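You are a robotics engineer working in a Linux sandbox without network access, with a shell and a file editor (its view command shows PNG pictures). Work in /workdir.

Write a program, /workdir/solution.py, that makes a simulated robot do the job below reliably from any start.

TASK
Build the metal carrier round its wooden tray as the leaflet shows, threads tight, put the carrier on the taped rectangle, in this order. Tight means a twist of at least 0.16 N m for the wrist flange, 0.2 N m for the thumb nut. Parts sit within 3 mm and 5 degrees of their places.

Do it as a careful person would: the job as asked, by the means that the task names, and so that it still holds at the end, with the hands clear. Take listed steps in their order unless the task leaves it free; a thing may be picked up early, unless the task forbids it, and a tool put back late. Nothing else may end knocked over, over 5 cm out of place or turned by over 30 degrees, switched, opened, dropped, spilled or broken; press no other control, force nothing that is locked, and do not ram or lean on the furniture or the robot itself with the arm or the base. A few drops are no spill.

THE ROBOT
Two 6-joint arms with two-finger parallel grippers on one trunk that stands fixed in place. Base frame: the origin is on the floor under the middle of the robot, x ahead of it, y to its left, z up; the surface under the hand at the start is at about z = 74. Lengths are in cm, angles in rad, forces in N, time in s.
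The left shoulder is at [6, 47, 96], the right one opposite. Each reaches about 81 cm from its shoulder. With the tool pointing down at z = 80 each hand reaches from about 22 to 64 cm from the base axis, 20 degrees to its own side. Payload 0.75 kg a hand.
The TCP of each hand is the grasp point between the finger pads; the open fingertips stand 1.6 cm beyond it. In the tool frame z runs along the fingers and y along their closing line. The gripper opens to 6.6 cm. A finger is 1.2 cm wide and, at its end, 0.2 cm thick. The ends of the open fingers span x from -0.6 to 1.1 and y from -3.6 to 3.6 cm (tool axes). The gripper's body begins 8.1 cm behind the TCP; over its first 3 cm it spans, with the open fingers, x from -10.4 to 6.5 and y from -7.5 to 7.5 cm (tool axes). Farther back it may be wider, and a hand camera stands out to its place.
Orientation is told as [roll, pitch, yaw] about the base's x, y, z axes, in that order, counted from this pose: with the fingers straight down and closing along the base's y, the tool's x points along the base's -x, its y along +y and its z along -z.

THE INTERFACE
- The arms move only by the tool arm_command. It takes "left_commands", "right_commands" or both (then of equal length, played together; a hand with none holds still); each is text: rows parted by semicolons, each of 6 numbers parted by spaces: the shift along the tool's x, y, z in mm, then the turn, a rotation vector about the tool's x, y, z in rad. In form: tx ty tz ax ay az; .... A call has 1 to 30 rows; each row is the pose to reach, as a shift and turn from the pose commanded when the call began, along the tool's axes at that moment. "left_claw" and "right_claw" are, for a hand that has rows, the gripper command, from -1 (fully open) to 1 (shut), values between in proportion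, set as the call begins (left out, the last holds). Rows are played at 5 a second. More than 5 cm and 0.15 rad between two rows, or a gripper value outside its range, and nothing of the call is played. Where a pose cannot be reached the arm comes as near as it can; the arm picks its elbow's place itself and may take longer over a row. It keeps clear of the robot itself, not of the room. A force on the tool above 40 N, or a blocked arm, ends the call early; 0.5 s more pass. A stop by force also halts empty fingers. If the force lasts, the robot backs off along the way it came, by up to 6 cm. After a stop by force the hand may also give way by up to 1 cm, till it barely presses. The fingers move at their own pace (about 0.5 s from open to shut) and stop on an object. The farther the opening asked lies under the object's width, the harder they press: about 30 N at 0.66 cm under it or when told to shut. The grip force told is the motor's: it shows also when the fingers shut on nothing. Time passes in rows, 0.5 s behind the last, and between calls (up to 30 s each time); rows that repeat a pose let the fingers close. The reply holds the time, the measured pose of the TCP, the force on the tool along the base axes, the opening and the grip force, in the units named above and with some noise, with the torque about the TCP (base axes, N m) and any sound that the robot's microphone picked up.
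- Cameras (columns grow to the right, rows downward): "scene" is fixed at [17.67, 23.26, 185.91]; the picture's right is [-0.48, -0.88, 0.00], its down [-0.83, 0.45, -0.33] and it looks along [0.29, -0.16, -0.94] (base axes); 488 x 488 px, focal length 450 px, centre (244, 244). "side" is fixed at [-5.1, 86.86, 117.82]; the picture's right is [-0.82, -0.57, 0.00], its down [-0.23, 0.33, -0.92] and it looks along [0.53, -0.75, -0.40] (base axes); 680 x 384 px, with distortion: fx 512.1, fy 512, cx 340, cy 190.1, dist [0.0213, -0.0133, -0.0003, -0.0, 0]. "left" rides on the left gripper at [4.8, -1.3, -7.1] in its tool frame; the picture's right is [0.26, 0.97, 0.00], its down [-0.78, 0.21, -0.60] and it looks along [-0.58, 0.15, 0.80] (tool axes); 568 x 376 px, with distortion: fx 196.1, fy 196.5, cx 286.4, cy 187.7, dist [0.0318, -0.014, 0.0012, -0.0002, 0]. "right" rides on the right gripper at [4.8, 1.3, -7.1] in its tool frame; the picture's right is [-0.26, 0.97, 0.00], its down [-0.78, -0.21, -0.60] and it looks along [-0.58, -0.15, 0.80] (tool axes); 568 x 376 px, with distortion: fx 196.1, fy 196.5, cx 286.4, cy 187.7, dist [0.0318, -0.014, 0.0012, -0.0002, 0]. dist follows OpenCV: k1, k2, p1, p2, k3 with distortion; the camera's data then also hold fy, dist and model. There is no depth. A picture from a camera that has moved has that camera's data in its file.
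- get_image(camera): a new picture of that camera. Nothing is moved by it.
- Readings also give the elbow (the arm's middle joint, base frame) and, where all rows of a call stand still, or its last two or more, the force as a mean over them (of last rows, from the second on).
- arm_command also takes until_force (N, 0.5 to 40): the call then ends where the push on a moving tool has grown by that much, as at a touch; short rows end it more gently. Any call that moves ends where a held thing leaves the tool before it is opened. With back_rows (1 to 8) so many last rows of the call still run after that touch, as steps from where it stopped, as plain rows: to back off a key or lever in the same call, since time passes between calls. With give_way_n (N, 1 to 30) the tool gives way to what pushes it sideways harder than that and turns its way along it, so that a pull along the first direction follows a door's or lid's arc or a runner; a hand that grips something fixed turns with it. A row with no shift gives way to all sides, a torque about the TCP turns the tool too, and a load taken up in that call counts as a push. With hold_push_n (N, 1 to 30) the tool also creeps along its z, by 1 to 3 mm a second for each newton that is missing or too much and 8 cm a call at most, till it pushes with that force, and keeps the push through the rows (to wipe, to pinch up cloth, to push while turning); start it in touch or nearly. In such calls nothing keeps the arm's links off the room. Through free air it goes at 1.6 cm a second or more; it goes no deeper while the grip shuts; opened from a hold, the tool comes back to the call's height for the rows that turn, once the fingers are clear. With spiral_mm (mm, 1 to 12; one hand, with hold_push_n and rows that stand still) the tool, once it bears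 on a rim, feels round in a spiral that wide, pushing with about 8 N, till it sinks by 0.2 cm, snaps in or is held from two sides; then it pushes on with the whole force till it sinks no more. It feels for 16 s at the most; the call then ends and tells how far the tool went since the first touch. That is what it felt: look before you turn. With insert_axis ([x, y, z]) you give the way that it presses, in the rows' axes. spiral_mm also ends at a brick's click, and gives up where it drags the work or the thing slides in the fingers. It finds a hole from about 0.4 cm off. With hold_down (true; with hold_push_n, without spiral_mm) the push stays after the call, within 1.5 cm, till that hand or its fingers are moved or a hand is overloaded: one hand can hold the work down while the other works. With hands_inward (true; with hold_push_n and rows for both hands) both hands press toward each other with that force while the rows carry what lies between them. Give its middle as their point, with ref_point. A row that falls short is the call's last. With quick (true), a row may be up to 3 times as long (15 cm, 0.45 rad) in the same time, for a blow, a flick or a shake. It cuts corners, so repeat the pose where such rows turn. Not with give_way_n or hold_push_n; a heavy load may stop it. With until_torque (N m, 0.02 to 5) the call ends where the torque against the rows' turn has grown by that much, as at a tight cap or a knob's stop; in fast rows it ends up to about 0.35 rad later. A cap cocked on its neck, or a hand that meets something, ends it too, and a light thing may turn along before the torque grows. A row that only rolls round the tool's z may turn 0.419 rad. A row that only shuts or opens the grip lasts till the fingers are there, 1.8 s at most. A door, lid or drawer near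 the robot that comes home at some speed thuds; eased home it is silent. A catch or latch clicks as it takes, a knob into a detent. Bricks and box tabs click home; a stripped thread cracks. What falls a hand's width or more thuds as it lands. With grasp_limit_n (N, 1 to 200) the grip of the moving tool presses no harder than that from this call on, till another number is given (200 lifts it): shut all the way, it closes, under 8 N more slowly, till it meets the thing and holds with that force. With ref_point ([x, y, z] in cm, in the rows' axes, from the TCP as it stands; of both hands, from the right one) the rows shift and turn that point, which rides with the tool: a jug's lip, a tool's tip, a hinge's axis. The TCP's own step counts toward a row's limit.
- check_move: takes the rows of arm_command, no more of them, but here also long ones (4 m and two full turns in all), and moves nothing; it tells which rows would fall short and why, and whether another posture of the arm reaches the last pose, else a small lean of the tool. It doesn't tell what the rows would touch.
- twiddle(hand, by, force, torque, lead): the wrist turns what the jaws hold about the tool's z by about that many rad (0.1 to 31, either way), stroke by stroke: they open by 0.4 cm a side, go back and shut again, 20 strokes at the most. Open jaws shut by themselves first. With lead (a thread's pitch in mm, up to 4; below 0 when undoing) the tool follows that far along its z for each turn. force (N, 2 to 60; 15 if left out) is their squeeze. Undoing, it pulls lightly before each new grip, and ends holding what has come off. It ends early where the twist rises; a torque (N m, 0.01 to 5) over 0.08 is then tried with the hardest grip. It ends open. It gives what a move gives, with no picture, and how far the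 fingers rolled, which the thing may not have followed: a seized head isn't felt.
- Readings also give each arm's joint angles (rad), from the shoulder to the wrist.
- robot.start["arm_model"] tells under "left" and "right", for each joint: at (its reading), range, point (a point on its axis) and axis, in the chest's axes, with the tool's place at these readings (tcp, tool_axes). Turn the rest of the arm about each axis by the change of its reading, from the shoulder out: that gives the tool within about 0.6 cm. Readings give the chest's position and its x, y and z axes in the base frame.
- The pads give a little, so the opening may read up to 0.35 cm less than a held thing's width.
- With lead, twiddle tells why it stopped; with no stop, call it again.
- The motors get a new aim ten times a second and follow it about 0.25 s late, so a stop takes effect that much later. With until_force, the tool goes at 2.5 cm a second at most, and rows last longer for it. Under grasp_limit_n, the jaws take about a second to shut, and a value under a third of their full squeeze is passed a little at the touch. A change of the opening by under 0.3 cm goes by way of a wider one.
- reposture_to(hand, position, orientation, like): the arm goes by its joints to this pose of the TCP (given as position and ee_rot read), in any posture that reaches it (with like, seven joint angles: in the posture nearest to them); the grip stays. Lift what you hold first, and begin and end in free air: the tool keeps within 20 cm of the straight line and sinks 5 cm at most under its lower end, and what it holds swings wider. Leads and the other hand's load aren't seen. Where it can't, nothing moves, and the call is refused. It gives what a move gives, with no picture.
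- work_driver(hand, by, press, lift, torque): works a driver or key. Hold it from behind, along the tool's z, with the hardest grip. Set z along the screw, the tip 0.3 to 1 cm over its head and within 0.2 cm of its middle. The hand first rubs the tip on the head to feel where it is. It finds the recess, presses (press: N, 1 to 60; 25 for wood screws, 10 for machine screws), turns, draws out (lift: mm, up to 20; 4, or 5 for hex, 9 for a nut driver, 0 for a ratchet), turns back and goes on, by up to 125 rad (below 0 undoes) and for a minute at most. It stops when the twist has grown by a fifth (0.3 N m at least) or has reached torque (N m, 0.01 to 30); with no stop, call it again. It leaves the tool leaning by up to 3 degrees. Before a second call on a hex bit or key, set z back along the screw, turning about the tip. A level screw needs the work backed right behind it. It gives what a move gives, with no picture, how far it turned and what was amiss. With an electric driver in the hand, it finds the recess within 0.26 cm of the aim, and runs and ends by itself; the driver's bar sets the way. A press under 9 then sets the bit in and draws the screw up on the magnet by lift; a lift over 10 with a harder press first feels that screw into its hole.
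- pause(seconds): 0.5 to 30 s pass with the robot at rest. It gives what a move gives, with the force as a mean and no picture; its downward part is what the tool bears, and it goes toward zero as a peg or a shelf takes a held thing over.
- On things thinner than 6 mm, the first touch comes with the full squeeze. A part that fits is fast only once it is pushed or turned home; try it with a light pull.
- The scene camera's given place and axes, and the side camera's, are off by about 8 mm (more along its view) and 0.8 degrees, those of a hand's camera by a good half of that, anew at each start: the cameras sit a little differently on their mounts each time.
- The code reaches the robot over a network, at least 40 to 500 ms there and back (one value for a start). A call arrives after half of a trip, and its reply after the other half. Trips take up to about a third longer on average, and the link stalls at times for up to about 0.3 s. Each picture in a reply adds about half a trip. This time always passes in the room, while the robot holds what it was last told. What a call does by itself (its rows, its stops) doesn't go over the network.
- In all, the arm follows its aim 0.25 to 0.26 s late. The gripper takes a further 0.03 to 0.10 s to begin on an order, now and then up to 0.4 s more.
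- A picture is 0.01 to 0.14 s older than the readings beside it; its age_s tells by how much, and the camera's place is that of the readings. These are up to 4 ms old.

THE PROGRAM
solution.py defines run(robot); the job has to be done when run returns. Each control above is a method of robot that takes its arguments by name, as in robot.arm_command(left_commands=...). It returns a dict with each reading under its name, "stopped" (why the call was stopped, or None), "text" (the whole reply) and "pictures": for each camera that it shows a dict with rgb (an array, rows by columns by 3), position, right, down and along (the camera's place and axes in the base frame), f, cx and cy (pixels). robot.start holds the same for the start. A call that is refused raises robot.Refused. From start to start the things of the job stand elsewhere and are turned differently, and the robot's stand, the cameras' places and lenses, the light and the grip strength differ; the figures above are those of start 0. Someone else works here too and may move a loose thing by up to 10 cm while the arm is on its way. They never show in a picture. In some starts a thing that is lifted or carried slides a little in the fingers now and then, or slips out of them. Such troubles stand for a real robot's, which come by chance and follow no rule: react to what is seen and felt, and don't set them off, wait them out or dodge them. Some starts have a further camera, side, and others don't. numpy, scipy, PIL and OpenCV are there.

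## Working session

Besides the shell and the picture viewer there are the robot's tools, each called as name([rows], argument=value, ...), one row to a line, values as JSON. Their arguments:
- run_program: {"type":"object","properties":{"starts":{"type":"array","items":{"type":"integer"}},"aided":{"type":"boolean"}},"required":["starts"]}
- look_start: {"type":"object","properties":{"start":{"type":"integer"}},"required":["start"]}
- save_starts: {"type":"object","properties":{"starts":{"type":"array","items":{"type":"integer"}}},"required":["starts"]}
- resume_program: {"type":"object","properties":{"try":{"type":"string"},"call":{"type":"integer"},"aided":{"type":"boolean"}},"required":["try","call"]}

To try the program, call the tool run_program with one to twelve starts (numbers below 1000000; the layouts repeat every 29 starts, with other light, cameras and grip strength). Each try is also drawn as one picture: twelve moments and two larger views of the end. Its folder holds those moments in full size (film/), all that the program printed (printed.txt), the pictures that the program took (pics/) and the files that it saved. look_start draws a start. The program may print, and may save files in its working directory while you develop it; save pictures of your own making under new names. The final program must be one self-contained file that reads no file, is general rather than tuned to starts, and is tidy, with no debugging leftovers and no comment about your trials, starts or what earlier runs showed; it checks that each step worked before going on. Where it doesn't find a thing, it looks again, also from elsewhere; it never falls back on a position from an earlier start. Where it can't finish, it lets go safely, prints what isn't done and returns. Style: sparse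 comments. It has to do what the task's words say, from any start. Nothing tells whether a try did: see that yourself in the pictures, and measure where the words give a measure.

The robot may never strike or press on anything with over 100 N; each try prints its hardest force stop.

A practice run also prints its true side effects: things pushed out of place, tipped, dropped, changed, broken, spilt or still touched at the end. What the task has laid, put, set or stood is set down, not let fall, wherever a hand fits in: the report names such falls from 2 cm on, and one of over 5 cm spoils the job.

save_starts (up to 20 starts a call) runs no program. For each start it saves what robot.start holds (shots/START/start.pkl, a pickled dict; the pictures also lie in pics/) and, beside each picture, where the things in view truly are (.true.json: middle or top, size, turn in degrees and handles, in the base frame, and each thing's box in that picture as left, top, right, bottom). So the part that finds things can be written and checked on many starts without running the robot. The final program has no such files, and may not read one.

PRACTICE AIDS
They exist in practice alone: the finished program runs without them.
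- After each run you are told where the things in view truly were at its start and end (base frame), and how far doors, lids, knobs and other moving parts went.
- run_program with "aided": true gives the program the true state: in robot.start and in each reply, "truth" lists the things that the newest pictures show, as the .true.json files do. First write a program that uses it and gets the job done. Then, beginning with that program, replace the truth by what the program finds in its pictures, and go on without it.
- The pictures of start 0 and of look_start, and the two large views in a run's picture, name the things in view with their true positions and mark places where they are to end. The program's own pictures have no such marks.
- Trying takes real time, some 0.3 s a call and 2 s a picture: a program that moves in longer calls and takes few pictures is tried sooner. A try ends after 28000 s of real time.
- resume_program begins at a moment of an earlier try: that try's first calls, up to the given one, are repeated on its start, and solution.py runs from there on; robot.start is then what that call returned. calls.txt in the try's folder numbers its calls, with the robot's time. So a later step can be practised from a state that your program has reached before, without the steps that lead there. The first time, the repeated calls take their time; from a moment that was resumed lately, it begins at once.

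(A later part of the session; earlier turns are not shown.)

```bash
cd /workdir && wc -l src/*.py && cat src/i_hands.py
```

```text
   179 src/a_geom.py
   137 src/b_shape.py
   254 src/c_parts.py
   241 src/d_vision.py
   153 src/e_world.py
   241 src/f_arm.py
    91 src/g_plan.py
   537 src/h_bench.py
   314 src/i_hands.py
   201 src/j_carrier.py
   592 src/k_job.py
    13 src/l_run.py
  2953 total


# ---------------------------------------------------------------- taking and putting

class Grips:
    """Ways to hold a thing: tool poses in its frame that bring a point of the pads to one of the given points.

    Shut with a skew on a flat thing, the pads bring it into line with them once it is free: that is held.
    """

    def __init__(self, points, yaws, leans, width, gape, above, pad, skews=(0,), askew=20.0, extra=0.0, press=0.0):
        k, yaw, lean, self.skew = grid(range(len(points)), yaws, np.radians(leans), np.radians(skews)).T
        points, canted = np.array(points, float)[k.astype(int)], Rz(yaw) @ Rx(self.skew)
        points[:, 2] += np.maximum((TIP[2] - pad[2]) * (np.cos(lean) - 1) + 0.46 * np.abs(np.sin(lean)), 0)
        self.pose, self.held = (Pose(points - R @ pad, R) for R in (canted @ Ry(lean) @ DOWN, Rz(yaw) @ Ry(lean) @ DOWN))
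        self.up, self.cost = canted[:, :, 2], extra + 2 * lean ** 2 + askew * np.abs(self.skew)
        self.width, self.gape, self.above, self.pad, self.press, self.tilt = width, gape, above, pad, press, 0.0

    def __getitem__(self, i):
        some = copy.copy(self)
        for name in ("pose", "held", "up", "cost", "skew"):
            setattr(some, name, getattr(self, name)[i])
        return some

    def over(self, pose, height):
        return pose @ self.pose.shifted(height * self.up)


LEANS, FAR = np.arange(-45, 46, 15), (15, 25, 35, 41, 45, 48, 51, -15, -30, -40, -48, -51, -53.5, -56)
HANDLES = Grips(grid((-HANDLE, HANDLE), (0, -2, 2), [HANDLE_Z]), ACROSS, LEANS[1:-1], 0.95, 3.0, 2.2, vec(0.3, 0, 0.3),
                np.outer(SIDES, (7, 18, 28, 37, 46, 55)).ravel(), 1.0)
HANDLES.cost += 0.5 * np.abs(HANDLES.pose(HANDLES.pad)[:, 1])
PLATES = Grips(grid([0], (-2.8, -1.9, 1.9, 2.8), [14.15]), ACROSS, LEANS, 0.38, 2.2, 2.1, vec(0.43, 0, 0.65),
               (0, -6, 6, -12, 12, -18, 18, -24, 24, -29, 29))
PLATES.cost += np.abs(PLATES.pose(PLATES.pad)[:, 1]) * np.where(PLATES.skew, 1.5, 0.3)
GRIPS = {
    "carrier": HANDLES[HANDLES.up[:, 0] * HANDLES.pose.p[:, 0] > 0],
    "tray": Grips([(0, s * 8.745, 1.63) for s in SIDES], ENDS, LEANS, 0.35, 1.25, 1.4, vec(0.43, 0, 1.1)),
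    "cartridge": Grips([(x, 0, -0.08) for x in (-0.8, -2, -3.2, 0.2)], ENDS, LEANS, 1.85, 2.9, 1.6, vec(0.43, 0, 1.3),
                       (0, -6, 6), 40.0, press=0.15),
    "plate": PLATES,
    "head": Grips([(0, 0, 2.0)], ENDS, LEANS, 3.55, 5.2, 3.2, vec(0.43, 0, 0.7)),
    "nut": Grips([(0, 0, 1.0)], ROUND, [0], 2.45, 3.8, 1.6, vec(0, 0, 0.85)),
    "flange": Grips([(0, 0, 3.1)], ROUND, [0], 4.1, 5.6, 2.1, vec(0, 0, 0.3)),
    "coupler": Grips([(0, 0, 1.8)], ROUND, [0], 1.45, 3.0, 2.5, vec(0.3, 0, 0.5)),
}
FETCHING = {
    "head": Grips([(0, 0, 4.0)], ROUND, FAR[:7], 0.55, 2.0, 1.5, vec(0.43, 0, 1.1), extra=8),
    "nut": Grips([(0, 0, 1.0)], ROUND, FAR, 2.45, 3.8, 1.6, vec(0.43, 0, 1.1)),
    "flange": Grips([(0, 0, 3.1)], ROUND, FAR, 4.1, 5.6, 1.9, vec(0.43, 0, 0.8)),
    "coupler": Grips([(0, 0, z) for z in (2.0, 2.6)], ROUND, FAR, 1.4, 3.0, 1.9, vec(0.43, 0, 0.9)),
}
IN_HAND = spread(0.12, 0.05, 0.12, 0.01, 0.025, 0.01)


def tipping(thing, after):
    """Grips that take a fallen round part and turn it about their closing line to the tilt given."""
    plain, rest, then = GRIPS[thing.name], tipped(thing.upright, thing.tilt)[0], tipped(thing.upright, after)[0]
    ends, turns = grid(ENDS, (0, -0.5, 0.5) if thing.period else ROUND).T
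    leans = np.r_[0, np.outer(SIDES, (15, 28, 36, 41, 45, 49, 54)).ravel()]
    grips, aligned = (Grips([rest(plain.pose[0](plain.pad))], yaws, leans, plain.width, plain.gape + 0.3, thing.radius,
                            vec(0.43, 0, 1.1)) for yaws in (ends + turns, ends))
    grips.held, grips.tilt = then @ rest.inv @ aligned.held, after
    grips.cost += 8 * bool(thing.period) * np.abs(turns).repeat(len(leans))
    balls = hand_balls("left", round(grips.gape - 0.35, 1))
    return grips[(grips.held.R[:, 2, 2] < -0.55) & (grips.held(balls[:, :3])[..., 2] > balls[:, 3]).all(1)]


def shifting(thing):
    """Grips for a round part that has rolled against something: by its ends, or the flange by its stem."""
    x, _, z = thing.shape.boxes[0, 1]
    if thing.name == "flange":
        grips = Grips([tipped(thing.upright, thing.tilt)[0](EZ)], ENDS, FAR, 2.15, 3.4, 3.2, vec(0.43, 0, 1.1))
        grips = grips[grips.pose.R[:, 0, 2] > 0]
    else:
        grips = Grips([(0, 0, z)], ACROSS, (0, *FAR), 2 * x, 2 * x + 1.3, thing.radius, vec(0.43, 0, 1.1))
    grips.tilt = thing.tilt
    return grips


def kinds(thing):
    """The sets of grips for a thing, the most useful first."""
    if thing.tilt:
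        turning = [tipping(thing, after) for after in (max(thing.tilt - PI / 2, 0.0), thing.tilt)]
        return turning + [shifting(thing)] * (thing.tilt < PI)
    return [kind[thing.name] for kind in (GRIPS, FETCHING) if thing.name in kind]


def variants(thing):
    """The turns about the upright that leave a thing as it is."""
    return Pose(R=Rz(np.arange(0, 2 * PI - 0.01, thing.period or PI / 12)))


class Hands(Bench):
    """Picks things up, sets them down, and passes them over the table from arm to arm."""

    def effort(self, arm, thing, poses, height):
        return np.maximum(arm.strain(poses, thing.weight), arm.strain(poses.shifted(height * EZ)))

    def passable(self, arm, room, poses, way, gap=-0.03):
        """Which tool poses the hand can come to from that far off."""
        free, way = np.ones(len(poses.p), bool), way + 0 * poses.p
        for share in (0, 0.4, 1):
            free[free] = room(joints(arm.name, poses[free].shifted(share * way[free]))) > gap
        return free

    def yielding(self, thing):
        """What the fingers may brush as they come round a thing."""
        return self.cartridges if self.stray(thing) else [thing] * (thing is not self.carrier)

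    def usable(self, arm, thing, grips, pose, gap=-0.03):
        """Those of the grips by which an arm can take a thing at that pose, the cheapest first."""
        grips, height, away = grips[:], grips.above + 1, pose.p - SHOULDER[arm.name]
        if not thing.period:
            grips.pose = Pose(R=Rz(wrap(np.arctan2(away[1], away[0]) - pose.yaw, PI / 12))) @ grips.pose
        grips.cost = grips.cost + self.effort(arm, thing, pose @ grips.pose, height)
        grips = grips[np.argsort(grips.cost)[:min(160, np.isfinite(grips.cost).sum())]]
        room = self.room(arm, *self.yielding(thing), width=grips.gape)
        grips = grips[self.passable(arm, room, pose @ grips.pose, height * grips.up @ pose.R.T, gap)]
        if self.stray(thing):
            grips.cost += 4 * ramp(self.room(arm, thing, width=grips.gape)(joints(arm.name, pose @ grips.pose)), 0, -1)
        if thing.name in FETCHING:
            grips.cost += 2 * ramp(room(joints(arm.name, (pose @ grips.pose).shifted(7 * EZ))), 1.2, 0)
        return grips[np.argsort(grips.cost)]

    def landing(self, arm, thing, grips, targets, height, gape, gap=-0.03):
        """Cost, grip and target of the cheapest way to put a thing, held by one of the grips, at one of the targets."""
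        k, g = grid(range(len(targets.p)), range(len(grips.cost))).T.astype(int)
        poses = targets[k] @ grips.held[g]
        cost = grips.cost[g] + self.effort(arm, thing, poses, height)
        order = np.argsort(cost)[:np.isfinite(cost).sum()]
        room = self.room(arm, thing, width=gape - 0.35)
        for some in np.split(order, range(24, len(order), 24)):
            for i in some[self.passable(arm, room, poses[some], height * EZ, gap)]:
                return cost[i], grips[g[i]], k[i]
        return np.inf, None, None

    def come_to(self, arm, thing, grip):
        """Brings the open fingers round a thing."""
        if self.stray(thing) and self.room(arm, thing, width=grip.gape)(joints(arm.name, thing.pose @ grip.pose)[None]) < -0.1:
            grip.gape = grip.width + 0.5
        if abs(arm.width - grip.gape) > 0.2:
            arm.jaws(grip.gape)
        self.travel(arm, grip.over(thing.pose, grip.above + 1))
        for _ in range(3):
            self.measure([self.picture(arm)], thing)
            goal, over = (grip.over(thing.pose, height) for height in (0, grip.above))
            room = self.room(arm, thing, *self.yielding(thing), width=grip.gape)
            if not np.isfinite(arm.strain(goal)) or room(joints(arm.name, goal)[None]) < -0.3:
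                raise Trouble(f"the {thing.name} has to be taken another way")
            near = norm((arm.pose.p - over.p)[:2]) < 0.5 + norm(grip.up[:2])
            arm.line(over, 0.8)
            if near:
                break
        arm.settle(over, within=0.15, height=0.4, tries=3)
        done = arm.line(goal, 0.6, free=False)
        if done and arm.pose.p[2] > goal.p[2] + 0.3:
            done = arm.line(goal.shifted(max(goal.p[2] - arm.pose.p[2], -0.7) * EZ), 0.3, free=False)
        if not done or arm.pose.p[2] > goal.p[2] + 0.45:
            raise Trouble(f"the fingers do not get round the {thing.name}")
        arm.settle(goal, within=0.11, height=0.12 + grip.press, tries=4)
        if grip.press:
            arm.line(arm.pose.shifted(-grip.press * (1 + (thing.play is ASTRAY)) * EZ), 0.3, free=False)
            arm.rest()

    def grasp(self, arm, thing, grip):
        self.come_to(arm, thing, grip)
        gently = bool(grip.skew) and thing in self.plates
        shut = arm.jaws(0, 8 if gently else 5, grasp_limit_n=13 if gently else 200)
        if shut and arm.width > grip.width + 0.2:
            shut = arm.rest(4)
        under, over = min(0.35, 0.4 * grip.width), 0.3 + 2 * abs(grip.skew) * gently
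        if not shut or arm.squeeze < 5 or not -under < arm.width - grip.width < over:
            if thing.base and thing.play is ASTRAY and abs(arm.width - grip.width) > 0.6 * grip.width:
                self.dismiss(thing)
            self.let_go(arm, grip.gape, grip.above + 1)
            raise Trouble(f"the fingers miss the {thing.name}")
        arm.grip = grip

    def take(self, arm, thing, grip, lift=3.8):
        self.grasp(arm, thing, grip)
        thing.origin = thing.pose
        rel = grip.held.inv if grip.skew else arm.pose.inv @ thing.pose @ grip.pose @ grip.held.inv
        rel = rel.shifted(-rel(grip.held(grip.pad))[1] * EY)
        swing = lever(rel.p - grip.pad)
        thing.ride(arm, rel, swing @ IN_HAND @ swing.T * (1 if thing.period or thing.tilt else 0.3))
        thing.tip(grip.tilt)
        arm.bear(thing.weight)
        arm.rise(lift, 0.5)
        if grip.skew:
            arm.jaws(0, 4, grasp_limit_n=200)
        self.glance(arm)

    def glance(self, arm):
        """Sees how the hand holds a thing; where it does not show, the jaws' word is taken."""
        self.check_hold(arm)
        with contextlib.suppress(Unseen):
            self.measure([self.picture(arm)], self.holding(arm))

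    def let_go(self, arm, opening, height):
        arm.bear(0)
        arm.rest()
        arm.jaws(opening, 4, grasp_limit_n=200)
        arm.rise(height, 0.6)

    def set_down(self, arm, target):
        thing = self.holding(arm)
        self.travel(arm, (target @ thing.rel.inv).shifted(2.8 * EZ))
        self.glance(arm)
        goal = target @ thing.rel.inv
        arm.line(goal.shifted(0.8 * EZ), 0.8)
        arm.line(goal.shifted(-0.25 * EZ), 0.35, free=False)
        thing.stand(thing.pose)
        self.let_go(arm, arm.grip.gape, arm.grip.above + 1)
        self.measure([self.picture(arm)], thing)

    def free_spots(self, thing, keep_out=()):
        """Poses at which a thing would stand clear of the table's edge, of the other things and of these shapes."""
        lo, hi = self.table.min(0), self.table.max(0)
        at = grid(np.arange(lo[0], hi[0], 2.0), np.arange(lo[1], hi[1], 2.0), np.arange(0, thing.period or 0.1, PI / 12))
        at = at[np.min([norm(at[:, :2] - s[:2], axis=1) for s in SHOULDER.values()], 0) < 66]
        half, spots = thing.shape.boxes[0, 1, :2], flat(*at.T)
        r = min(*half, 2.5)
        feet = grid(*(np.linspace(-s, s, 1 + int(s)) for s in half - r), [1])
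        spots = spots[self.inland(spots(feet)).min(1) > r + 1.5]
        boxes = boxes_of([(t.shape, t.pose) for t in self.placed(thing, *self.arms)] + list(keep_out))
        return spots[np.concatenate([box_gaps(boxes, spots[i:i + 300](feet), r) for i in range(0, len(spots.p), 300)]) > 2.3]

    def relay_plan(self, thing, taker, suits, keep_out=(), sets=None):
        """Arm, grip and target that bring a thing to a place that suits, or else nearer to the taker; and if it suits."""
        choices = []
        for arm, kind in itertools.product(self.arms, sets or kinds(thing)):
            grips = self.usable(arm, thing, kind, thing.pose)
            if not thing.period:
                grips = grips[np.sort(np.unique(grips.held.R[:, 2].round(2), axis=0, return_index=True)[1])]
            choices += [(arm, grip) for grip in grips[:6]]
        with self.supposing():
            thing.tip(kind.tilt)
            return self.best_relay(thing, taker, suits, keep_out, choices)

    def best_relay(self, thing, taker, suits, keep_out, choices):
        spots, turns, grips = self.free_spots(thing, keep_out), variants(thing)[::1 if thing.period else 2], kinds(thing)[0]
        worth = np.min([g.cost + taker.strain(spots @ g.pose, thing.weight) for g in grips[::6 if thing.side else 1]], 0)
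        worth = np.minimum(worth + 0.02 * norm(spots.p - thing.pose.p, axis=1), norm(spots.p - SHOULDER[taker.name], axis=1) / 3)
        plans = []
        for arm, grip in choices:
            near = np.flatnonzero(norm((spots.p - SHOULDER[arm.name])[:, :2], axis=1) < 73)
            near = near[np.argsort(worth[near])[:8000 if thing.tilt else 700]]
            cost = arm.strain(spots[near][:, None] @ turns @ grip.held, thing.weight).min(1)
            cost = worth[near] + 0.4 * (grip.cost + cost)
            plans += [(c, i, arm, grip) for c, i in zip(cost, near) if c < np.inf]
        tried, chosen = [], None
        for _, i, arm, grip in sorted(plans, key=lambda plan: plan[0]):
            key = np.r_[spots.p[i, :2], 8 * spots[i].yaw, 9 * (arm is taker), 9 * grip.held.R[2]]
            if tried and norm(key - tried, axis=1).min() < 3.5:
                continue
            tried.append(key)
            k = self.landing(arm, thing, grip[None], spots[i] @ turns, 2.5, grip.gape)[2]
            if k is not None and suits(spots[i]):
                return (arm, grip, spots[i] @ turns[k]), True
            if k is not None and not chosen and norm(spots.p[i] - thing.pose.p) > 6:
                chosen = arm, grip, spots[i] @ turns[k]
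            if len(tried) > (80 if chosen else 400):
                break
        return chosen, False

    def graspable(self, thing):
        return any(self.usable(arm, thing, kind, thing.pose).cost.size for arm in self.arms for kind in kinds(thing))

    def carry(self, thing, arm, grip, target):
        self.carrying = arm
        self.take(arm, thing, grip)
        self.set_down(arm, target)
        self.carrying = None

    def make_way(self, thing, taker, keep_out):
        """If another loose thing keeps both hands from this one, moves it."""
        def frees(pose):
            with self.supposing():
                other.stand(pose)
                return self.graspable(thing)

        for other in self.loose() * (not self.graspable(thing)):
            if other is not thing and frees(flat(999, 0)):
                plan, good = self.relay_plan(other, taker, frees, keep_out)
                if good:
                    return self.carry(other, *plan)

    def relay(self, thing, taker, suits=lambda pose: True, keep_out=(), anyhow=True):
        """Tells whether the thing was moved."""
        if anyhow:
            self.make_way(thing, taker, keep_out)
        plan, good = self.relay_plan(thing, taker, suits, keep_out)
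        if good or plan and anyhow:
            self.carry(thing, *plan)
            return True
        return False

    def set_upright(self, thing, taker):
        """Stands a fallen round part up again, by a right angle at a time, and from another place if need be."""
        def suits(pose):
            return self.usable(taker, thing, kinds(thing)[0], pose).cost.min(initial=9) < 6

        for _ in range(6):
            if not thing.tilt:
                return
            self.make_way(thing, taker, ())
            plan = next(filter(None, (self.relay_plan(thing, taker, suits, sets=[kind])[0] for kind in kinds(thing))), None)
            if not plan:
                break
            self.carry(thing, *plan)
            if not self.confirm(thing):
                raise Unseen(thing)
        raise Trouble(f"the {thing.name} has fallen over")
```

```bash
cd /workdir && cat src/k_job.py src/l_run.py
```

```text
# ---------------------------------------------------------------- the job

TOP = FRAME + 15.0
HOVER, STROKE, LEAD, WRIST_FRICTION = 0.7, 2.85, 0.1, 0.055
SEARCH = np.r_[[(0, 0, 0)] * 2, circle((0, 0, 0), 0.11, 5)[[0, 2, 4, 1, 3]], circle((0, 0, 0), 0.2, 5)[[0, 2, 4, 1, 3]]]
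SEATED = spread(0.1, 0.1, 0.03, 0.002, 0.002, 0.01)


class Seat:
    """The place of a part on its base.

    The part first meets something at the height of the mouth and slides down to that of the floor, which is seen to
    within slack. Its points have to be brought within so much of their places, or else it is swayed by so much along x
    and y. The other hand's camera watches from that try on. The fingers open to gape. A thread has to take that twist.
    """

    def __init__(self, base, at, mouth, points, within, gape, yaw=0.0, play=SEATED, floor=0.0, slack=0.3,
                 sway=(0.25, 0.25), watched=None, twist=0.0):
        self.base, self.rel, self.mouth, self.floor, self.slack = base, Pose(at, Rz(yaw)), mouth, floor, slack
        self.points, self.within, self.sway, self.gape = np.array(points, float), within, sway, gape
        self.play, self.watched, self.twist, self.thing = play, watched, twist, None

    @property
    def pose(self):
        return self.base.pose @ self.rel

    def nearest(self, thing, pose):
        """The seated pose that is nearest to a pose of the thing."""
        rel = self.pose.inv @ pose
        if thing.name == "cartridge":
            return self.pose @ Pose(R=Rx(np.arctan2(rel.R[2, 1], rel.R[2, 2])))
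        return self.pose @ Pose(R=Rz(rel.yaw - (wrap(rel.yaw, thing.period) if thing.period else 0)))

    def miss(self, thing):
        """How a thing lies off the seat, in the seat's axes."""
        return both(self.pose.R.T) @ thing.pose.minus(self.nearest(thing, thing.pose))

    def holds(self, thing):
        miss = self.miss(thing)
        return np.abs(miss[:2]).max() < 0.6 and -0.6 < miss[2] < self.floor + self.slack and norm(miss[3:]) < 0.065

    def adopt(self, thing, play):
        """Lets a thing ride on the base where it is, turned by its symmetry to match the seat."""
        thing.ride(self.base, self.base.pose.inv @ thing.pose @ self.nearest(thing, thing.pose).inv @ self.pose, play)


class Job(Mover):
    def __init__(self, robot):
        super().__init__(robot)
        self.builder, self.witness, self.post, self.undone = self.left, [], None, []
        carrier, head = self.carrier, self.head
        axis, ends, feet = [(0, 0, 0)], [(-6.8, 0, 0), (6.8, 0, 0)], [(0, -6, 0), (0, 6, 0)]
        self.tray_seat = Seat(carrier, (0, 0, FRAME), 2.2, oblong(7.3, 6, 0), 0.08, 1.2, sway=(0.5, 0.4), watched=0)
        self.grooves = [Seat(self.tray, (0, PITCH * (i - 2), 1.35), 1.85, ends, 0.09,
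                             2.8 if i % 4 else 2.3, PI * i, IN_GROOVE, 0, 0.5, (0.4, 0.2), 1) for i in range(5)]
        self.slots = [Seat(carrier, (s * SLOT, 0, FRAME), 2.3, feet, 0.08, 1.4, sway=None,
                           play=spread(0.04, 0.08, 0.03, 0.003, 0.02, 0.005), watched=0) for s in SIDES]
        self.head_seat = Seat(carrier, (0, 0, TOP), ROD_TOP - TOP, [(-ROD, 0, 0), (ROD, 0, 0)], 0.06, 5.2, sway=(0.4, 0.4),
                              play=spread(0.03, 0.03, 0.04, 0.01, 0.003, 0.003), watched=0)
        self.rods = [Seat(head, (s * ROD, 0, 0.78), ROD_TOP - TOP - 0.78, axis, 0.05, 3.3, floor=0.6, twist=0.2) for s in SIDES]
        self.stud = Seat(head, (0, 0, 3.26), 1.34, axis, 0.05, 5.2, floor=0.55, twist=0.16)
        self.nipples = [Seat(head, (s * NIPPLE, 0, 3.16), 1.14, axis, 0.05, 2.6, floor=0.45) for s in SIDES]
        self.seats = {"tray": [self.tray_seat], "cartridge": self.grooves, "plate": self.slots, "head": [self.head_seat],
                      "nut": self.rods, "flange": [self.stud], "coupler": self.nipples}
        self.nests = {"cartridge": [Seat(self.pad, t.home.p, 0.75, ends, 0.15, 2.8, yaw, IN_GROOVE, 0, 0.5)
                                    for t in self.cartridges for yaw in ENDS],
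                      "plate": [Seat(self.rack, t.home.p, 1.8, feet, 0.08, 1.4, sway=None, watched=0) for t in self.plates]}
        self.nooks += [(name, s.base, s.rel.shifted(s.floor * EZ)) for name in self.seats for s in self.seats[name]]

    def prepare(self):
        self.survey()
        for arm in self.arms:
            self.calibrate(arm, 6)
        for thing in self.missing():
            self.find(thing)
        self.builder = min(self.arms, key=lambda arm: norm(self.pad.pose.p - SHOULDER[arm.name]))
        for thing in self.loose():
            seen = any(s.mark is thing.mark and s.eye is not self.scene and s.share > 0.8 for s in self.sightings)
            if not seen and not self.confirm(thing):
                self.dismiss(thing)
                self.find(thing)
        self.find_tips()

    def find_tips(self):
        """Sees which way each cartridge points."""
        unsure = [t for t in self.cartridges if t.base is self.pad]
        for _ in range(5):
            view = self.look(self.pad.pose.p + EZ, 22, 30)
            if view and self.spot(view, self.pad):
                for thing in list(unsure):
                    play = turned(thing.play, self.pad.pose.R)
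                    fits = [self.fit(view, thing, pose, 2 * play) for pose in thing.pose @ Pose(R=Rz(ENDS))]
                    worse, better = sorted(fits, key=lambda fit: fit.score)
                    if better.part > 0.6 and better.score > max(0.95, worse.score + 0.15):
                        thing.ride(self.pad, thing.home @ Pose(R=Rz(ENDS[fits.index(better)])), thing.play)
                        unsure.remove(thing)
            if not unsure:
                return
        raise Trouble("the cartridges are not made out")

    def route_to(self, thing, seat, pose=None):
        """Cost and grip of the builder's cheapest way to take a thing straight to a seat."""
        grips = self.usable(self.builder, thing, GRIPS[thing.name], pose or thing.pose)
        grips = grips if thing.period else grips[:1]
        return self.landing(self.builder, thing, grips, seat.pose @ variants(thing), seat.mouth + 1.5, seat.gape)[:2]

    def pairing(self, things, seats):
        """The things in the order of the seats that they go to most easily."""
        costs = np.array([[min(self.route_to(t, seat)[0], 99 - 5 * i) for t in things] for i, seat in enumerate(seats)])
        return [things[i] for i in linear_sum_assignment(costs)[1]]

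    def fair(self, thing, seat):
        """The cost below which a way to a seat is not worth bettering."""
        grips = GRIPS[thing.name] if thing.period else GRIPS[thing.name][:1]
        return max(6, 3 + self.landing(self.builder, thing, grips, seat.pose @ variants(thing), seat.mouth + 1.5, seat.gape)[0])

    def handy(self, thing, seat):
        """A test of poses: whether the builder could easily take the thing from there to the seat."""
        fair = self.fair(thing, seat)
        return lambda pose: self.route_to(thing, seat, pose)[0] < fair

    def free_nests(self, thing):
        """The empty places of a thing's holder, those farthest from the side plates first."""
        others = [t.pose.p for t in self.placed(thing) if t.name == thing.name]
        nests = [nest for nest in self.nests.get(thing.name, ()) if all(norm(p - nest.pose.p) > 1.5 for p in others)]
        return sorted(nests, key=lambda nest: -norm(nest.pose.p - self.rack.pose.p))

    def regrip(self, thing, seat):
        """Puts a thing into that place of its holder from which it can be taken better; tells whether it could."""
        nests = [nest for nest in self.free_nests(thing) if self.route_to(thing, nest)[1]]
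        for nest in [nest for nest in nests if self.route_to(thing, seat, nest.pose)[1]] + nests * self.stray(thing):
            self.take(self.builder, thing, self.route_to(thing, nest)[1])
            self.lodge(thing, nest)
            return True
        return False

    def fetch(self, things, seat):
        """Gets one of the things into the builder's hand, held so that it can go to the seat."""
        in_the_way = [t for t in things if t.on(self.carrier) or self.stray(t) and self.graspable(t)]
        if in_the_way:
            things = in_the_way
        elif seat in self.grooves:
            things = self.pairing(things, [s for s in self.grooves if not s.thing])[:1]
        for _ in range(4):
            cost, grip, thing = min(((*self.route_to(t, seat), t) for t in things), key=lambda plan: plan[0])
            if cost < (1 + self.fair(thing, seat) if thing.name in FETCHING else np.inf):
                return self.take(self.builder, thing, grip)
            nearest = sorted(things, key=lambda t: norm(t.pose.p - seat.pose.p))
            if not any(self.relay(t, self.builder, self.handy(t, seat)) if t.name in FETCHING else self.regrip(t, seat)
                       for t in nearest):
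                break
        if not grip:
            for thing in things:
                if thing.play is ASTRAY:
                    self.make_way(thing, self.builder, ())
                    self.dismiss(thing)
                elif self.post:
                    self.shift_carrier(self.post)
            raise Trouble(f"the {things[0].name} cannot be brought to its place")
        self.take(self.builder, thing, grip)

    def target(self, arm, targets, height, gape):
        """That of the targets to which the hand gets what it holds best, or None."""
        thing, grip = self.holding(arm), copy.copy(arm.grip)
        grip.held = thing.rel.inv
        for gap in (-0.03, -0.45):
            k = self.landing(arm, thing, grip[None], targets, height, gape, gap)[2]
            if k is not None:
                return targets[k]
        return None

    def put_aside(self, arm, anyhow=False):
        """Puts what the hand holds back into its holder, or on the table near by."""
        thing = self.holding(arm)
        for nest in self.free_nests(thing) * (not anyhow):
            if self.target(arm, nest.pose @ variants(thing), nest.mouth + 1.5, nest.gape):
                return self.lodge(thing, nest)
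        if anyhow or thing.name not in self.nests:
            spots = self.free_spots(thing).shifted(0.95 * (thing in self.cartridges) * EZ)
            spots = spots[np.argsort(norm(spots.p - thing.pose.p, axis=1))[:400]][:, None] @ variants(thing)
            target = self.target(arm, Pose(spots.p.reshape(-1, 3), spots.R.reshape(-1, 3, 3)), 2.5, arm.grip.gape)
            if target:
                return self.set_down(arm, target)
        raise Trouble(f"there is no place to put the {thing.name} down")

    def way_in(self, arm, thing, seat, targets):
        """The best of these seated poses; a thing that cannot go to any of them as it is held is put aside."""
        target = self.target(arm, targets, seat.mouth + 1.5, seat.gape)
        if not target:
            self.put_aside(arm)
            raise Trouble(f"the {thing.name} has to be taken anew")
        return target

    def watch(self, arm, thing):
        """Brings the other hand's camera to where it sees what this hand's own tells least."""
        def rate(sights):
            in_line = np.maximum(0.5 - np.abs(unit(sights) @ arm.pose.R[:, 1]), 0)
            return 50 * (unit(sights)[:, 2] - 0.6) ** 2 + (25 if upright else 8) * in_line + 0.3 * norm(sights, axis=1)

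        upright, other = thing in self.plates, self.other(arm)
        other.jaws(OPEN, 2)
        self.witness = [other] * bool(self.approach(thing.pose.p + 3 * upright * EZ, 22, 38, [other], 1.0, rate))

    def sight(self, arm, thing, seat):
        """The tool's pose with the thing seated, by what the cameras show of both."""
        self.check_hold(arm)
        self.measure([self.picture(eye) for eye in self.witness + [arm]], thing, seat.base)
        return seat.nearest(thing, thing.pose) @ thing.rel.inv

    def align(self, arm, thing, seat):
        """Brings a thing near the mouth of its seat; gives the tool's pose with the thing seated."""
        for _ in range(4):
            goal = self.sight(arm, thing, seat)
            self.way_in(arm, thing, seat, seat.nearest(thing, thing.pose)[None])
            over, points = goal.shifted((seat.mouth + HOVER) * EZ), thing.rel(seat.points)
            miss = over(points) - arm.pose(points)
            if np.abs(miss).max() < 0.65:
                break
            if miss[:, 2].max() > 0.3:
                arm.rise(miss[:, 2].max() + 0.2)
            arm.line(over.shifted(0.2 * EZ), 0.6)
        return goal

    def feel(self, arm, thing, seat):
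        """Sways a thing to and fro through its place under a light push."""
        t = np.linspace(0, 1, 31)[1:, None]
        bearing = PI * t + rng.uniform(0, PI)
        path = np.sin(6 * PI * t) * np.c_[np.cos(bearing), np.sin(bearing)]
        path = (path * seat.sway) @ seat.pose.R[:, :2].T
        down = thing.pose.p - arm.pose(-WRIST * EZ)
        arm.press(3)
        arm.sway(np.cross(down, path) / (down @ down))

    def lower(self, arm, thing, seat, goal):
        """Goes down by short stages, feeling round where it is held up; tells whether it got to the floor."""
        def height():
            return (arm.pose @ thing.rel).p[2] - (goal @ thing.rel).p[2]

        patience = 2 if thing.period else 1
        for _ in range(16):
            before = height()
            arm.line(goal.shifted(max(before - 0.75, seat.floor - 0.3) * EZ), 0.3, free=False)
            if arm.snapped or height() < seat.floor + seat.slack - 0.02 - 0.1 * (height() < before - 0.1):
                return True
            if height() > before - 0.2:
                if not patience:
                    return False
                patience -= 1
                if seat.sway:
                    self.feel(arm, thing, seat)
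        return False

    def click(self, arm, seat):
        """Pushes a coupler on, harder each time; once it is heard to latch, the fingers open under a light push."""
        for force in (5, 8, 11):
            if not arm.snapped:
                arm.press(force)
        if arm.snapped:
            arm.press(1)
            arm.play(arm.aim.shifted(np.zeros((4, 3))), seat.gape)
            if not arm.snapped:
                arm.jaws(0, 4)
        return arm.snapped

    def aim(self, arm, thing, seat, offset):
        """Holds a thing right over the mouth of its seat; gives the tool's pose with the thing seated."""
        for _ in range(1 + 2 * len(self.witness)):
            goal, points = self.align(arm, thing, seat).shifted(offset), thing.rel(seat.points)
            before = arm.pose(points)
            arm.settle(goal.shifted((seat.mouth - 0.1) * EZ), points, seat.within, 0.2, 10, HOVER, 0.015)
            if np.abs(arm.pose(points) - before).max() < 0.25:
                break
        return goal

    def insert(self, arm, thing, seat):
        """Dips a thing into the mouth of its seat, again and again round it if need be, and lowers it."""
        for i, offset in enumerate(SEARCH):
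< truncated lines 280-292 >
...               return
            arm.rise(goal.p[2] + seat.mouth + HOVER + 0.2 - arm.pose.p[2], 0.5)
        raise Trouble(f"the {thing.name} does not go into its place")

    def inspect(self, thing, seat):
        """Makes sure that a thing that has been let go sits right, looking from elsewhere if it does not seem to."""
        views = [self.picture(eye) for eye in self.witness + [self.builder]]
        for more in (True, True, False):
            try:
                self.measure(views, thing)
                if seat.holds(thing):
                    return
            except Unseen:
                if not more:
                    raise
            if more:
                thing.rel = thing.home
                views = list(filter(None, [self.look(thing.pose.p + EZ, 14 + thing.radius, 22 + thing.radius)])) or views
        raise Trouble(f"the {thing.name} does not sit right")

    def lodge(self, thing, seat):
        """Puts the thing that the builder holds into a seat, and sees that it is there."""
        arm, self.witness = self.builder, []
        target = self.way_in(arm, thing, seat, seat.pose @ variants(thing))
        self.travel(arm, (target @ thing.rel.inv).shifted((seat.mouth + 2.3) * EZ))
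        self.insert(arm, thing, seat)
        if thing in self.plates:
            arm.settle(seat.nearest(thing, thing.pose) @ thing.rel.inv, within=0.08, height=0.5, lean=0.03)
        seat.adopt(thing, 4 * SEATED + seat.play + spread(0, 0, 0.3 * seat.floor, 0, 0, 0))
        self.let_go(arm, seat.gape, arm.grip.above + 1)
        if seat in self.nipples and not arm.snapped:
            raise Trouble("the coupler has come unlatched")
        self.inspect(thing, seat)
        thing.home, thing.play = seat.rel.shifted(seat.floor * bool(seat.twist) * EZ), seat.play

    def install(self, things, seat):
        if self.holding(self.builder) not in things:
            moved = self.post and norm(self.post.minus(self.carrier.pose) * (1, 1, 0, 0, 0, 9)) > 4.5
            if moved and not any(t.play is ASTRAY and self.graspable(t) for t in things):
                self.move_in(self.post)
            self.fetch(things, seat)
        thing = self.holding(self.builder)
        self.lodge(thing, seat)
        seat.thing = thing

    def poise(self, seat, spun, aside=0.0):
        """Brings the open fingers round a screwed part, with the wrist rolled so far and the part aside of its axis."""
        arm, thing, grips = self.builder, seat.thing, GRIPS[seat.thing.name][:]
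        grips.gape, grips.pad, grips.pose = seat.gape, grips.pad + aside * EX, grips.pose @ Pose(-aside * EX)
        rolls = SIGN[arm.name] * (joints(arm.name, thing.pose @ grips.pose)[:, 5] - arm.x[5])
        grip = grips[np.argmin(np.abs(rolls - spun))]
        self.come_to(arm, thing, grip)
        return grip

    def unhand(self, seat, grip):
        """Lets go of a screwed part; twisting the flange may have turned the whole carrier."""
        self.let_go(self.builder, seat.gape, grip.above + 1)
        if seat is self.stud:
            self.carrier.stand(self.carrier.pose, 0.4, 0.2)
            self.confirm(self.carrier)

    def screw(self, seat, gap=-1.0, back=0.0):
        """Runs a part down its thread stroke by stroke, till that gap is left or it is snug, and turns it back so far."""
        arm, thing = self.builder, seat.thing
        last, pace = (0.3, 0.21) if seat is self.stud else (0.15, 0.28)
        thing.play = seat.play + spread(0, 0, 0.1, 0, 0, 0)
        grip = self.poise(seat, 0.15 - STROKE)
        for _ in range(13):
            arm.jaws(0, 4)
            start, height = arm.spun, thing.home.p[2] - seat.rel.p[2]
            if abs(arm.width - grip.width) > 0.3:
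                break
            angle = min(STROKE - start, 2 * PI * max(height - gap, 0) / LEAD)
            snug = not arm.roll(angle, 0.4 if height > last else pace, until_torque=0.12) or arm.twist > 0.19
            drop = LEAD * (arm.spun - start) / (2 * PI)
            thing.rel = thing.home = thing.home.shifted(-min(height, drop) * EZ)
            if snug and back:
                if arm.spun - back < -STROKE:
                    arm.jaws(seat.gape)
                    arm.roll(back)
                    arm.jaws(0, 4)
                arm.roll(-back)
            if snug or height - drop < gap + 0.02:
                return self.unhand(seat, grip)
            arm.jaws(seat.gape)
            arm.roll(-STROKE - arm.spun)
            with contextlib.suppress(Unseen):
                self.measure([self.picture(arm)], thing)
            arm.settle(Pose((thing.pose @ grip.pose).p, Rz(arm.pose.yaw + PI) @ DOWN), [grip.pad], 0.12, 0.2, 4, lean=0.025)
        self.unhand(seat, grip)
        raise Trouble(f"the {thing.name} does not run down its thread")

    def wrench(self, seat):
        """Turns a snug part on by small steps, in the middle of the pads.

        Gives the twist that it took, and whether that is ample or all that the fingers can give.
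        """
        arm, felt, narrowest, done = self.builder, [0.0, 0.0], OPEN, False
        grip = self.poise(seat, -1.0, TIP[0])
        arm.jaws(0, 5)
        while len(felt) < 16 and abs(arm.width - grip.width) < 0.3 and not done:
            narrowest = min(narrowest, arm.width)
            arm.roll(0.1, 0.04, 4, TIP[0])
            felt.append(arm.twist - WRIST_FRICTION)
            done = min(felt[-2:]) > seat.twist + 0.1
            if arm.width > narrowest + 0.035 and max(felt) > 0.8 * seat.twist and not done:
                done = arm.roll(0.38, about=TIP[0])
        self.unhand(seat, grip)
        return np.sort(felt)[-2:].mean(), done

    def tighten(self, seat):
        best, wanted = 0.0, seat.twist + 0.105
        for _ in range(10):
            twist, done = self.wrench(seat)
            best, wanted = max(best, twist), wanted - 0.035 * done
            if done and best > wanted:
                break
            if twist < 0.08:
                self.screw(seat)
        self.witness, seat.floor, seat.thing.home = [], 0.05, seat.rel
        self.inspect(seat.thing, seat)
        if best < seat.twist:
            self.undone.append(f"a {seat.thing.name} took a twist of only {best:.2f} N m")

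    def fasten(self, things, seats):
        """Screws parts on. None is tightened before all are down, as one nut alone would lever the head up."""
        for seat in seats:
            self.fill(things, [seat])
            self.persist(self.screw, seat, -1.0 if seat is seats[-1] else 0.17, 0.9 * (seat is not seats[0]))
        for seat in seats[:-1]:
            self.persist(self.screw, seat)
        for seat in seats:
            self.persist(self.tighten, seat)

    def built(self, thing):
        return any(seat.thing is thing for seat in self.seats.get(thing.name, ()))

    def recover(self, trouble):
        """Frees the hands of what they do not hold, and finds again what has gone astray."""
        for arm in self.arms:
            if arm not in self.parked:
                if not self.holding(arm) and arm.width < 1.2:
                    arm.jaws(1.4)
                if self.room(arm)(arm.angles[None]) < 0.5:
                    arm.rise(2.5)
        if isinstance(trouble, Unseen):
            thing, root = trouble.thing, trouble.thing.stack[0]
            thing.last = thing.pose.p
            if thing.base in self.arms:
                thing.play = 2 * thing.play
            elif root is self.tray or not self.confirm(root):
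                root.lose()
            elif thing is not root and not self.built(thing) and not self.confirm(thing):
                thing.origin = thing.pose
                thing.lose()
        if self.carrying and self.holding(self.carrying):
            self.put_aside(self.carrying)
        self.carrying = None
        for thing in self.missing():
            self.find(thing)
        for thing in self.loose():
            self.set_upright(thing, self.builder)

    def persist(self, step, *args):
        trouble = None
        for tries_left in reversed(range(8)):
            try:
                if trouble:
                    self.recover(trouble)
                return step(*args)
            except Trouble as new:
                trouble = new
                if not tries_left or isinstance(new, Lost):
                    raise

    def fill(self, things, seats):
        for seat in seats:
            if not seat.thing:
                self.persist(self.install, [t for t in things if not self.built(t)], seat)

    def loaded(self):
        """Tells whether each groove is seen to hold its cartridge the right way round; else that one is searched for."""
        doubts = dict.fromkeys(self.grooves, 0)
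        for _ in range(6):
            view = doubts and self.look(self.tray.pose.p + EZ, 19, 26)
            for seat in list(doubts) if view and self.spot(view, self.tray) else ():
                fit = self.fit(view, seat.thing, seat.thing.pose, 2 * turned(IN_GROOVE, seat.pose.R))
                doubts[seat] += fit.part > 0.5 and unhidden(view, fit.rel(BULLET), fit.others).all()
                if self.shows_cartridge(view, fit, 0.1):
                    del doubts[seat]
        for seat in [seat for seat, count in doubts.items() if count > 2]:
            thing, seat.thing = seat.thing, None
            thing.lose()
            self.find(thing)
            return False
        return True

    def load(self):
        for _ in range(4):
            self.fill(self.cartridges, self.grooves)
            if self.persist(self.loaded):
                return
        raise Trouble("the tray is not seen to hold all cartridges")

    def place_for_tray(self):
        arm, seat = self.builder, self.tray_seat

        def cost(spots):
            grips = self.usable(arm, self.tray, GRIPS["tray"], self.tray.pose)
            seats = spots[:, None] @ seat.rel @ variants(self.tray)
            return np.min([g.cost + arm.strain(seats @ g.held).min(1) for g in grips] + [np.full(len(spots.p), 99)], 0)

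        if self.route_to(self.tray, seat)[0] > 8:
            self.shift_carrier(self.station(cost, lambda ease: self.route_to(self.tray, seat)[0] < 6 + 8 * ease))

    def gather(self, station):
        """Fetches early the parts that the carrier, built at that place, would cut off."""
        @contextlib.contextmanager
        def finished():
            names = list(self.seats)
            earlier = [zip([t for t in self.things if t.name == name], self.seats[name])
                       for name in names[names.index("plate"):names.index(thing.name)]]
            with self.supposing(*itertools.chain(*earlier)):
                for other in self.loose():
                    if other is not thing:
                        other.lose()
                self.carrier.stand(station)
                yield self.seats[thing.name]

        def handy(pose):
            with finished() as seats:
                return all(self.handy(thing, seat)(pose) for seat in seats)

        def later():
            twins = [t for t in self.things if t.name == thing.name and t is not thing]
            with finished() as seats, self.supposing(*zip(twins, seats)):
                return self.relay_plan(thing, self.builder, self.handy(thing, seats[-1]))

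        swept = self.swept(self.course(station, 12) or station[None])
        for thing in self.loose():
            for _ in range(3):
                plan, good = (None, True) if handy(thing.pose) else later()
                if good or not self.relay(thing, self.builder, handy, swept, not plan):
                    break

    def place_for_building(self):
        def cost(spots):
            wrists = spots(vec((-ROD, 0, TOP + 5 + WRIST), (ROD, 0, TOP + 5 + WRIST), (0, 0, TOP + 9 + WRIST)))
            reach = norm(wrists - SHOULDER[self.builder.name], axis=2)
            askew = 2 * np.abs(wrap(spots.yaw - self.tape.pose.yaw, PI))
            return np.where(reach.max(1) < 58, ((np.maximum(reach - 51, 0) / 2.5) ** 2).sum(1) + askew, np.inf)

        def suits(ease):
            if not all(any(self.route_to(t, seat)[1] for t in self.cartridges) for seat in self.grooves):
                return False
            with self.supposing():
                for seat in self.slots:
                    cost, plate = min(((self.route_to(t, seat)[0], t) for t in self.plates if t.on(self.rack)),
                                      key=lambda plan: plan[0])
                    plate.ride(seat.base, seat.rel, seat.play)
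                    if cost == np.inf:
                        return False
            here = self.carrier.pose @ Pose(R=Rz(vec(0, -0.2, 0.06) * (ease < 0.8)))
            with self.supposing(*zip(self.plates, self.slots), (self.head, self.head_seat)):
                for pose in here:
                    self.carrier.stand(pose)
                    if not self.towing(glide(pose, pose.shifted(8 * unit(self.tape.pose.p - pose.p)))):
                        return False
            return True

        self.move_in(self.station(cost, suits))

    def move_in(self, station):
        self.gather(station)
        self.shift_carrier(station)
        self.post = self.carrier.pose
        self.gather(self.post)

    def withdraw(self):
        """Puts down what the hands still hold, and takes them clear."""
        for arm in self.arms:
            for anyhow in (False, True):
                with contextlib.suppress(Trouble, self.robot.Refused):
                    if self.holding(arm):
                        self.put_aside(arm, anyhow)
        for arm in self.arms:
            with contextlib.suppress(Trouble, self.robot.Refused):
                self.park(arm)

    def steps(self):
        return [("finding the parts", self.prepare),
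                ("room for the tray", lambda: self.persist(self.place_for_tray)),
                ("the tray", lambda: self.fill([self.tray], [self.tray_seat])),
                ("room for building", lambda: self.persist(self.place_for_building)),
                ("the cartridges", self.load),
                ("the side plates", lambda: self.fill(self.plates, self.slots)),
                ("the head", lambda: self.fill([self.head], [self.head_seat])),
                ("the thumb nuts", lambda: self.fasten(self.nuts, self.rods)),
                ("the flange", lambda: self.fasten([self.flange], [self.stud])),
                ("the couplers", lambda: self.fill(self.couplers, self.nipples)),
                ("the carrier onto the rectangle", lambda: self.persist(self.deliver))]


def run(robot):
    job = Job(robot)
    steps = job.steps()
    for i, (_, step) in enumerate(steps):
        try:
            step()
        except (Trouble, robot.Refused) as trouble:
            job.undone += [f"{', '.join(name for name, _ in steps[i:])} ({trouble})"]
            break
    job.withdraw()
    print("Not done: " + "; ".join(job.undone) if job.undone else "The carrier is built and stands on the rectangle.")
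```

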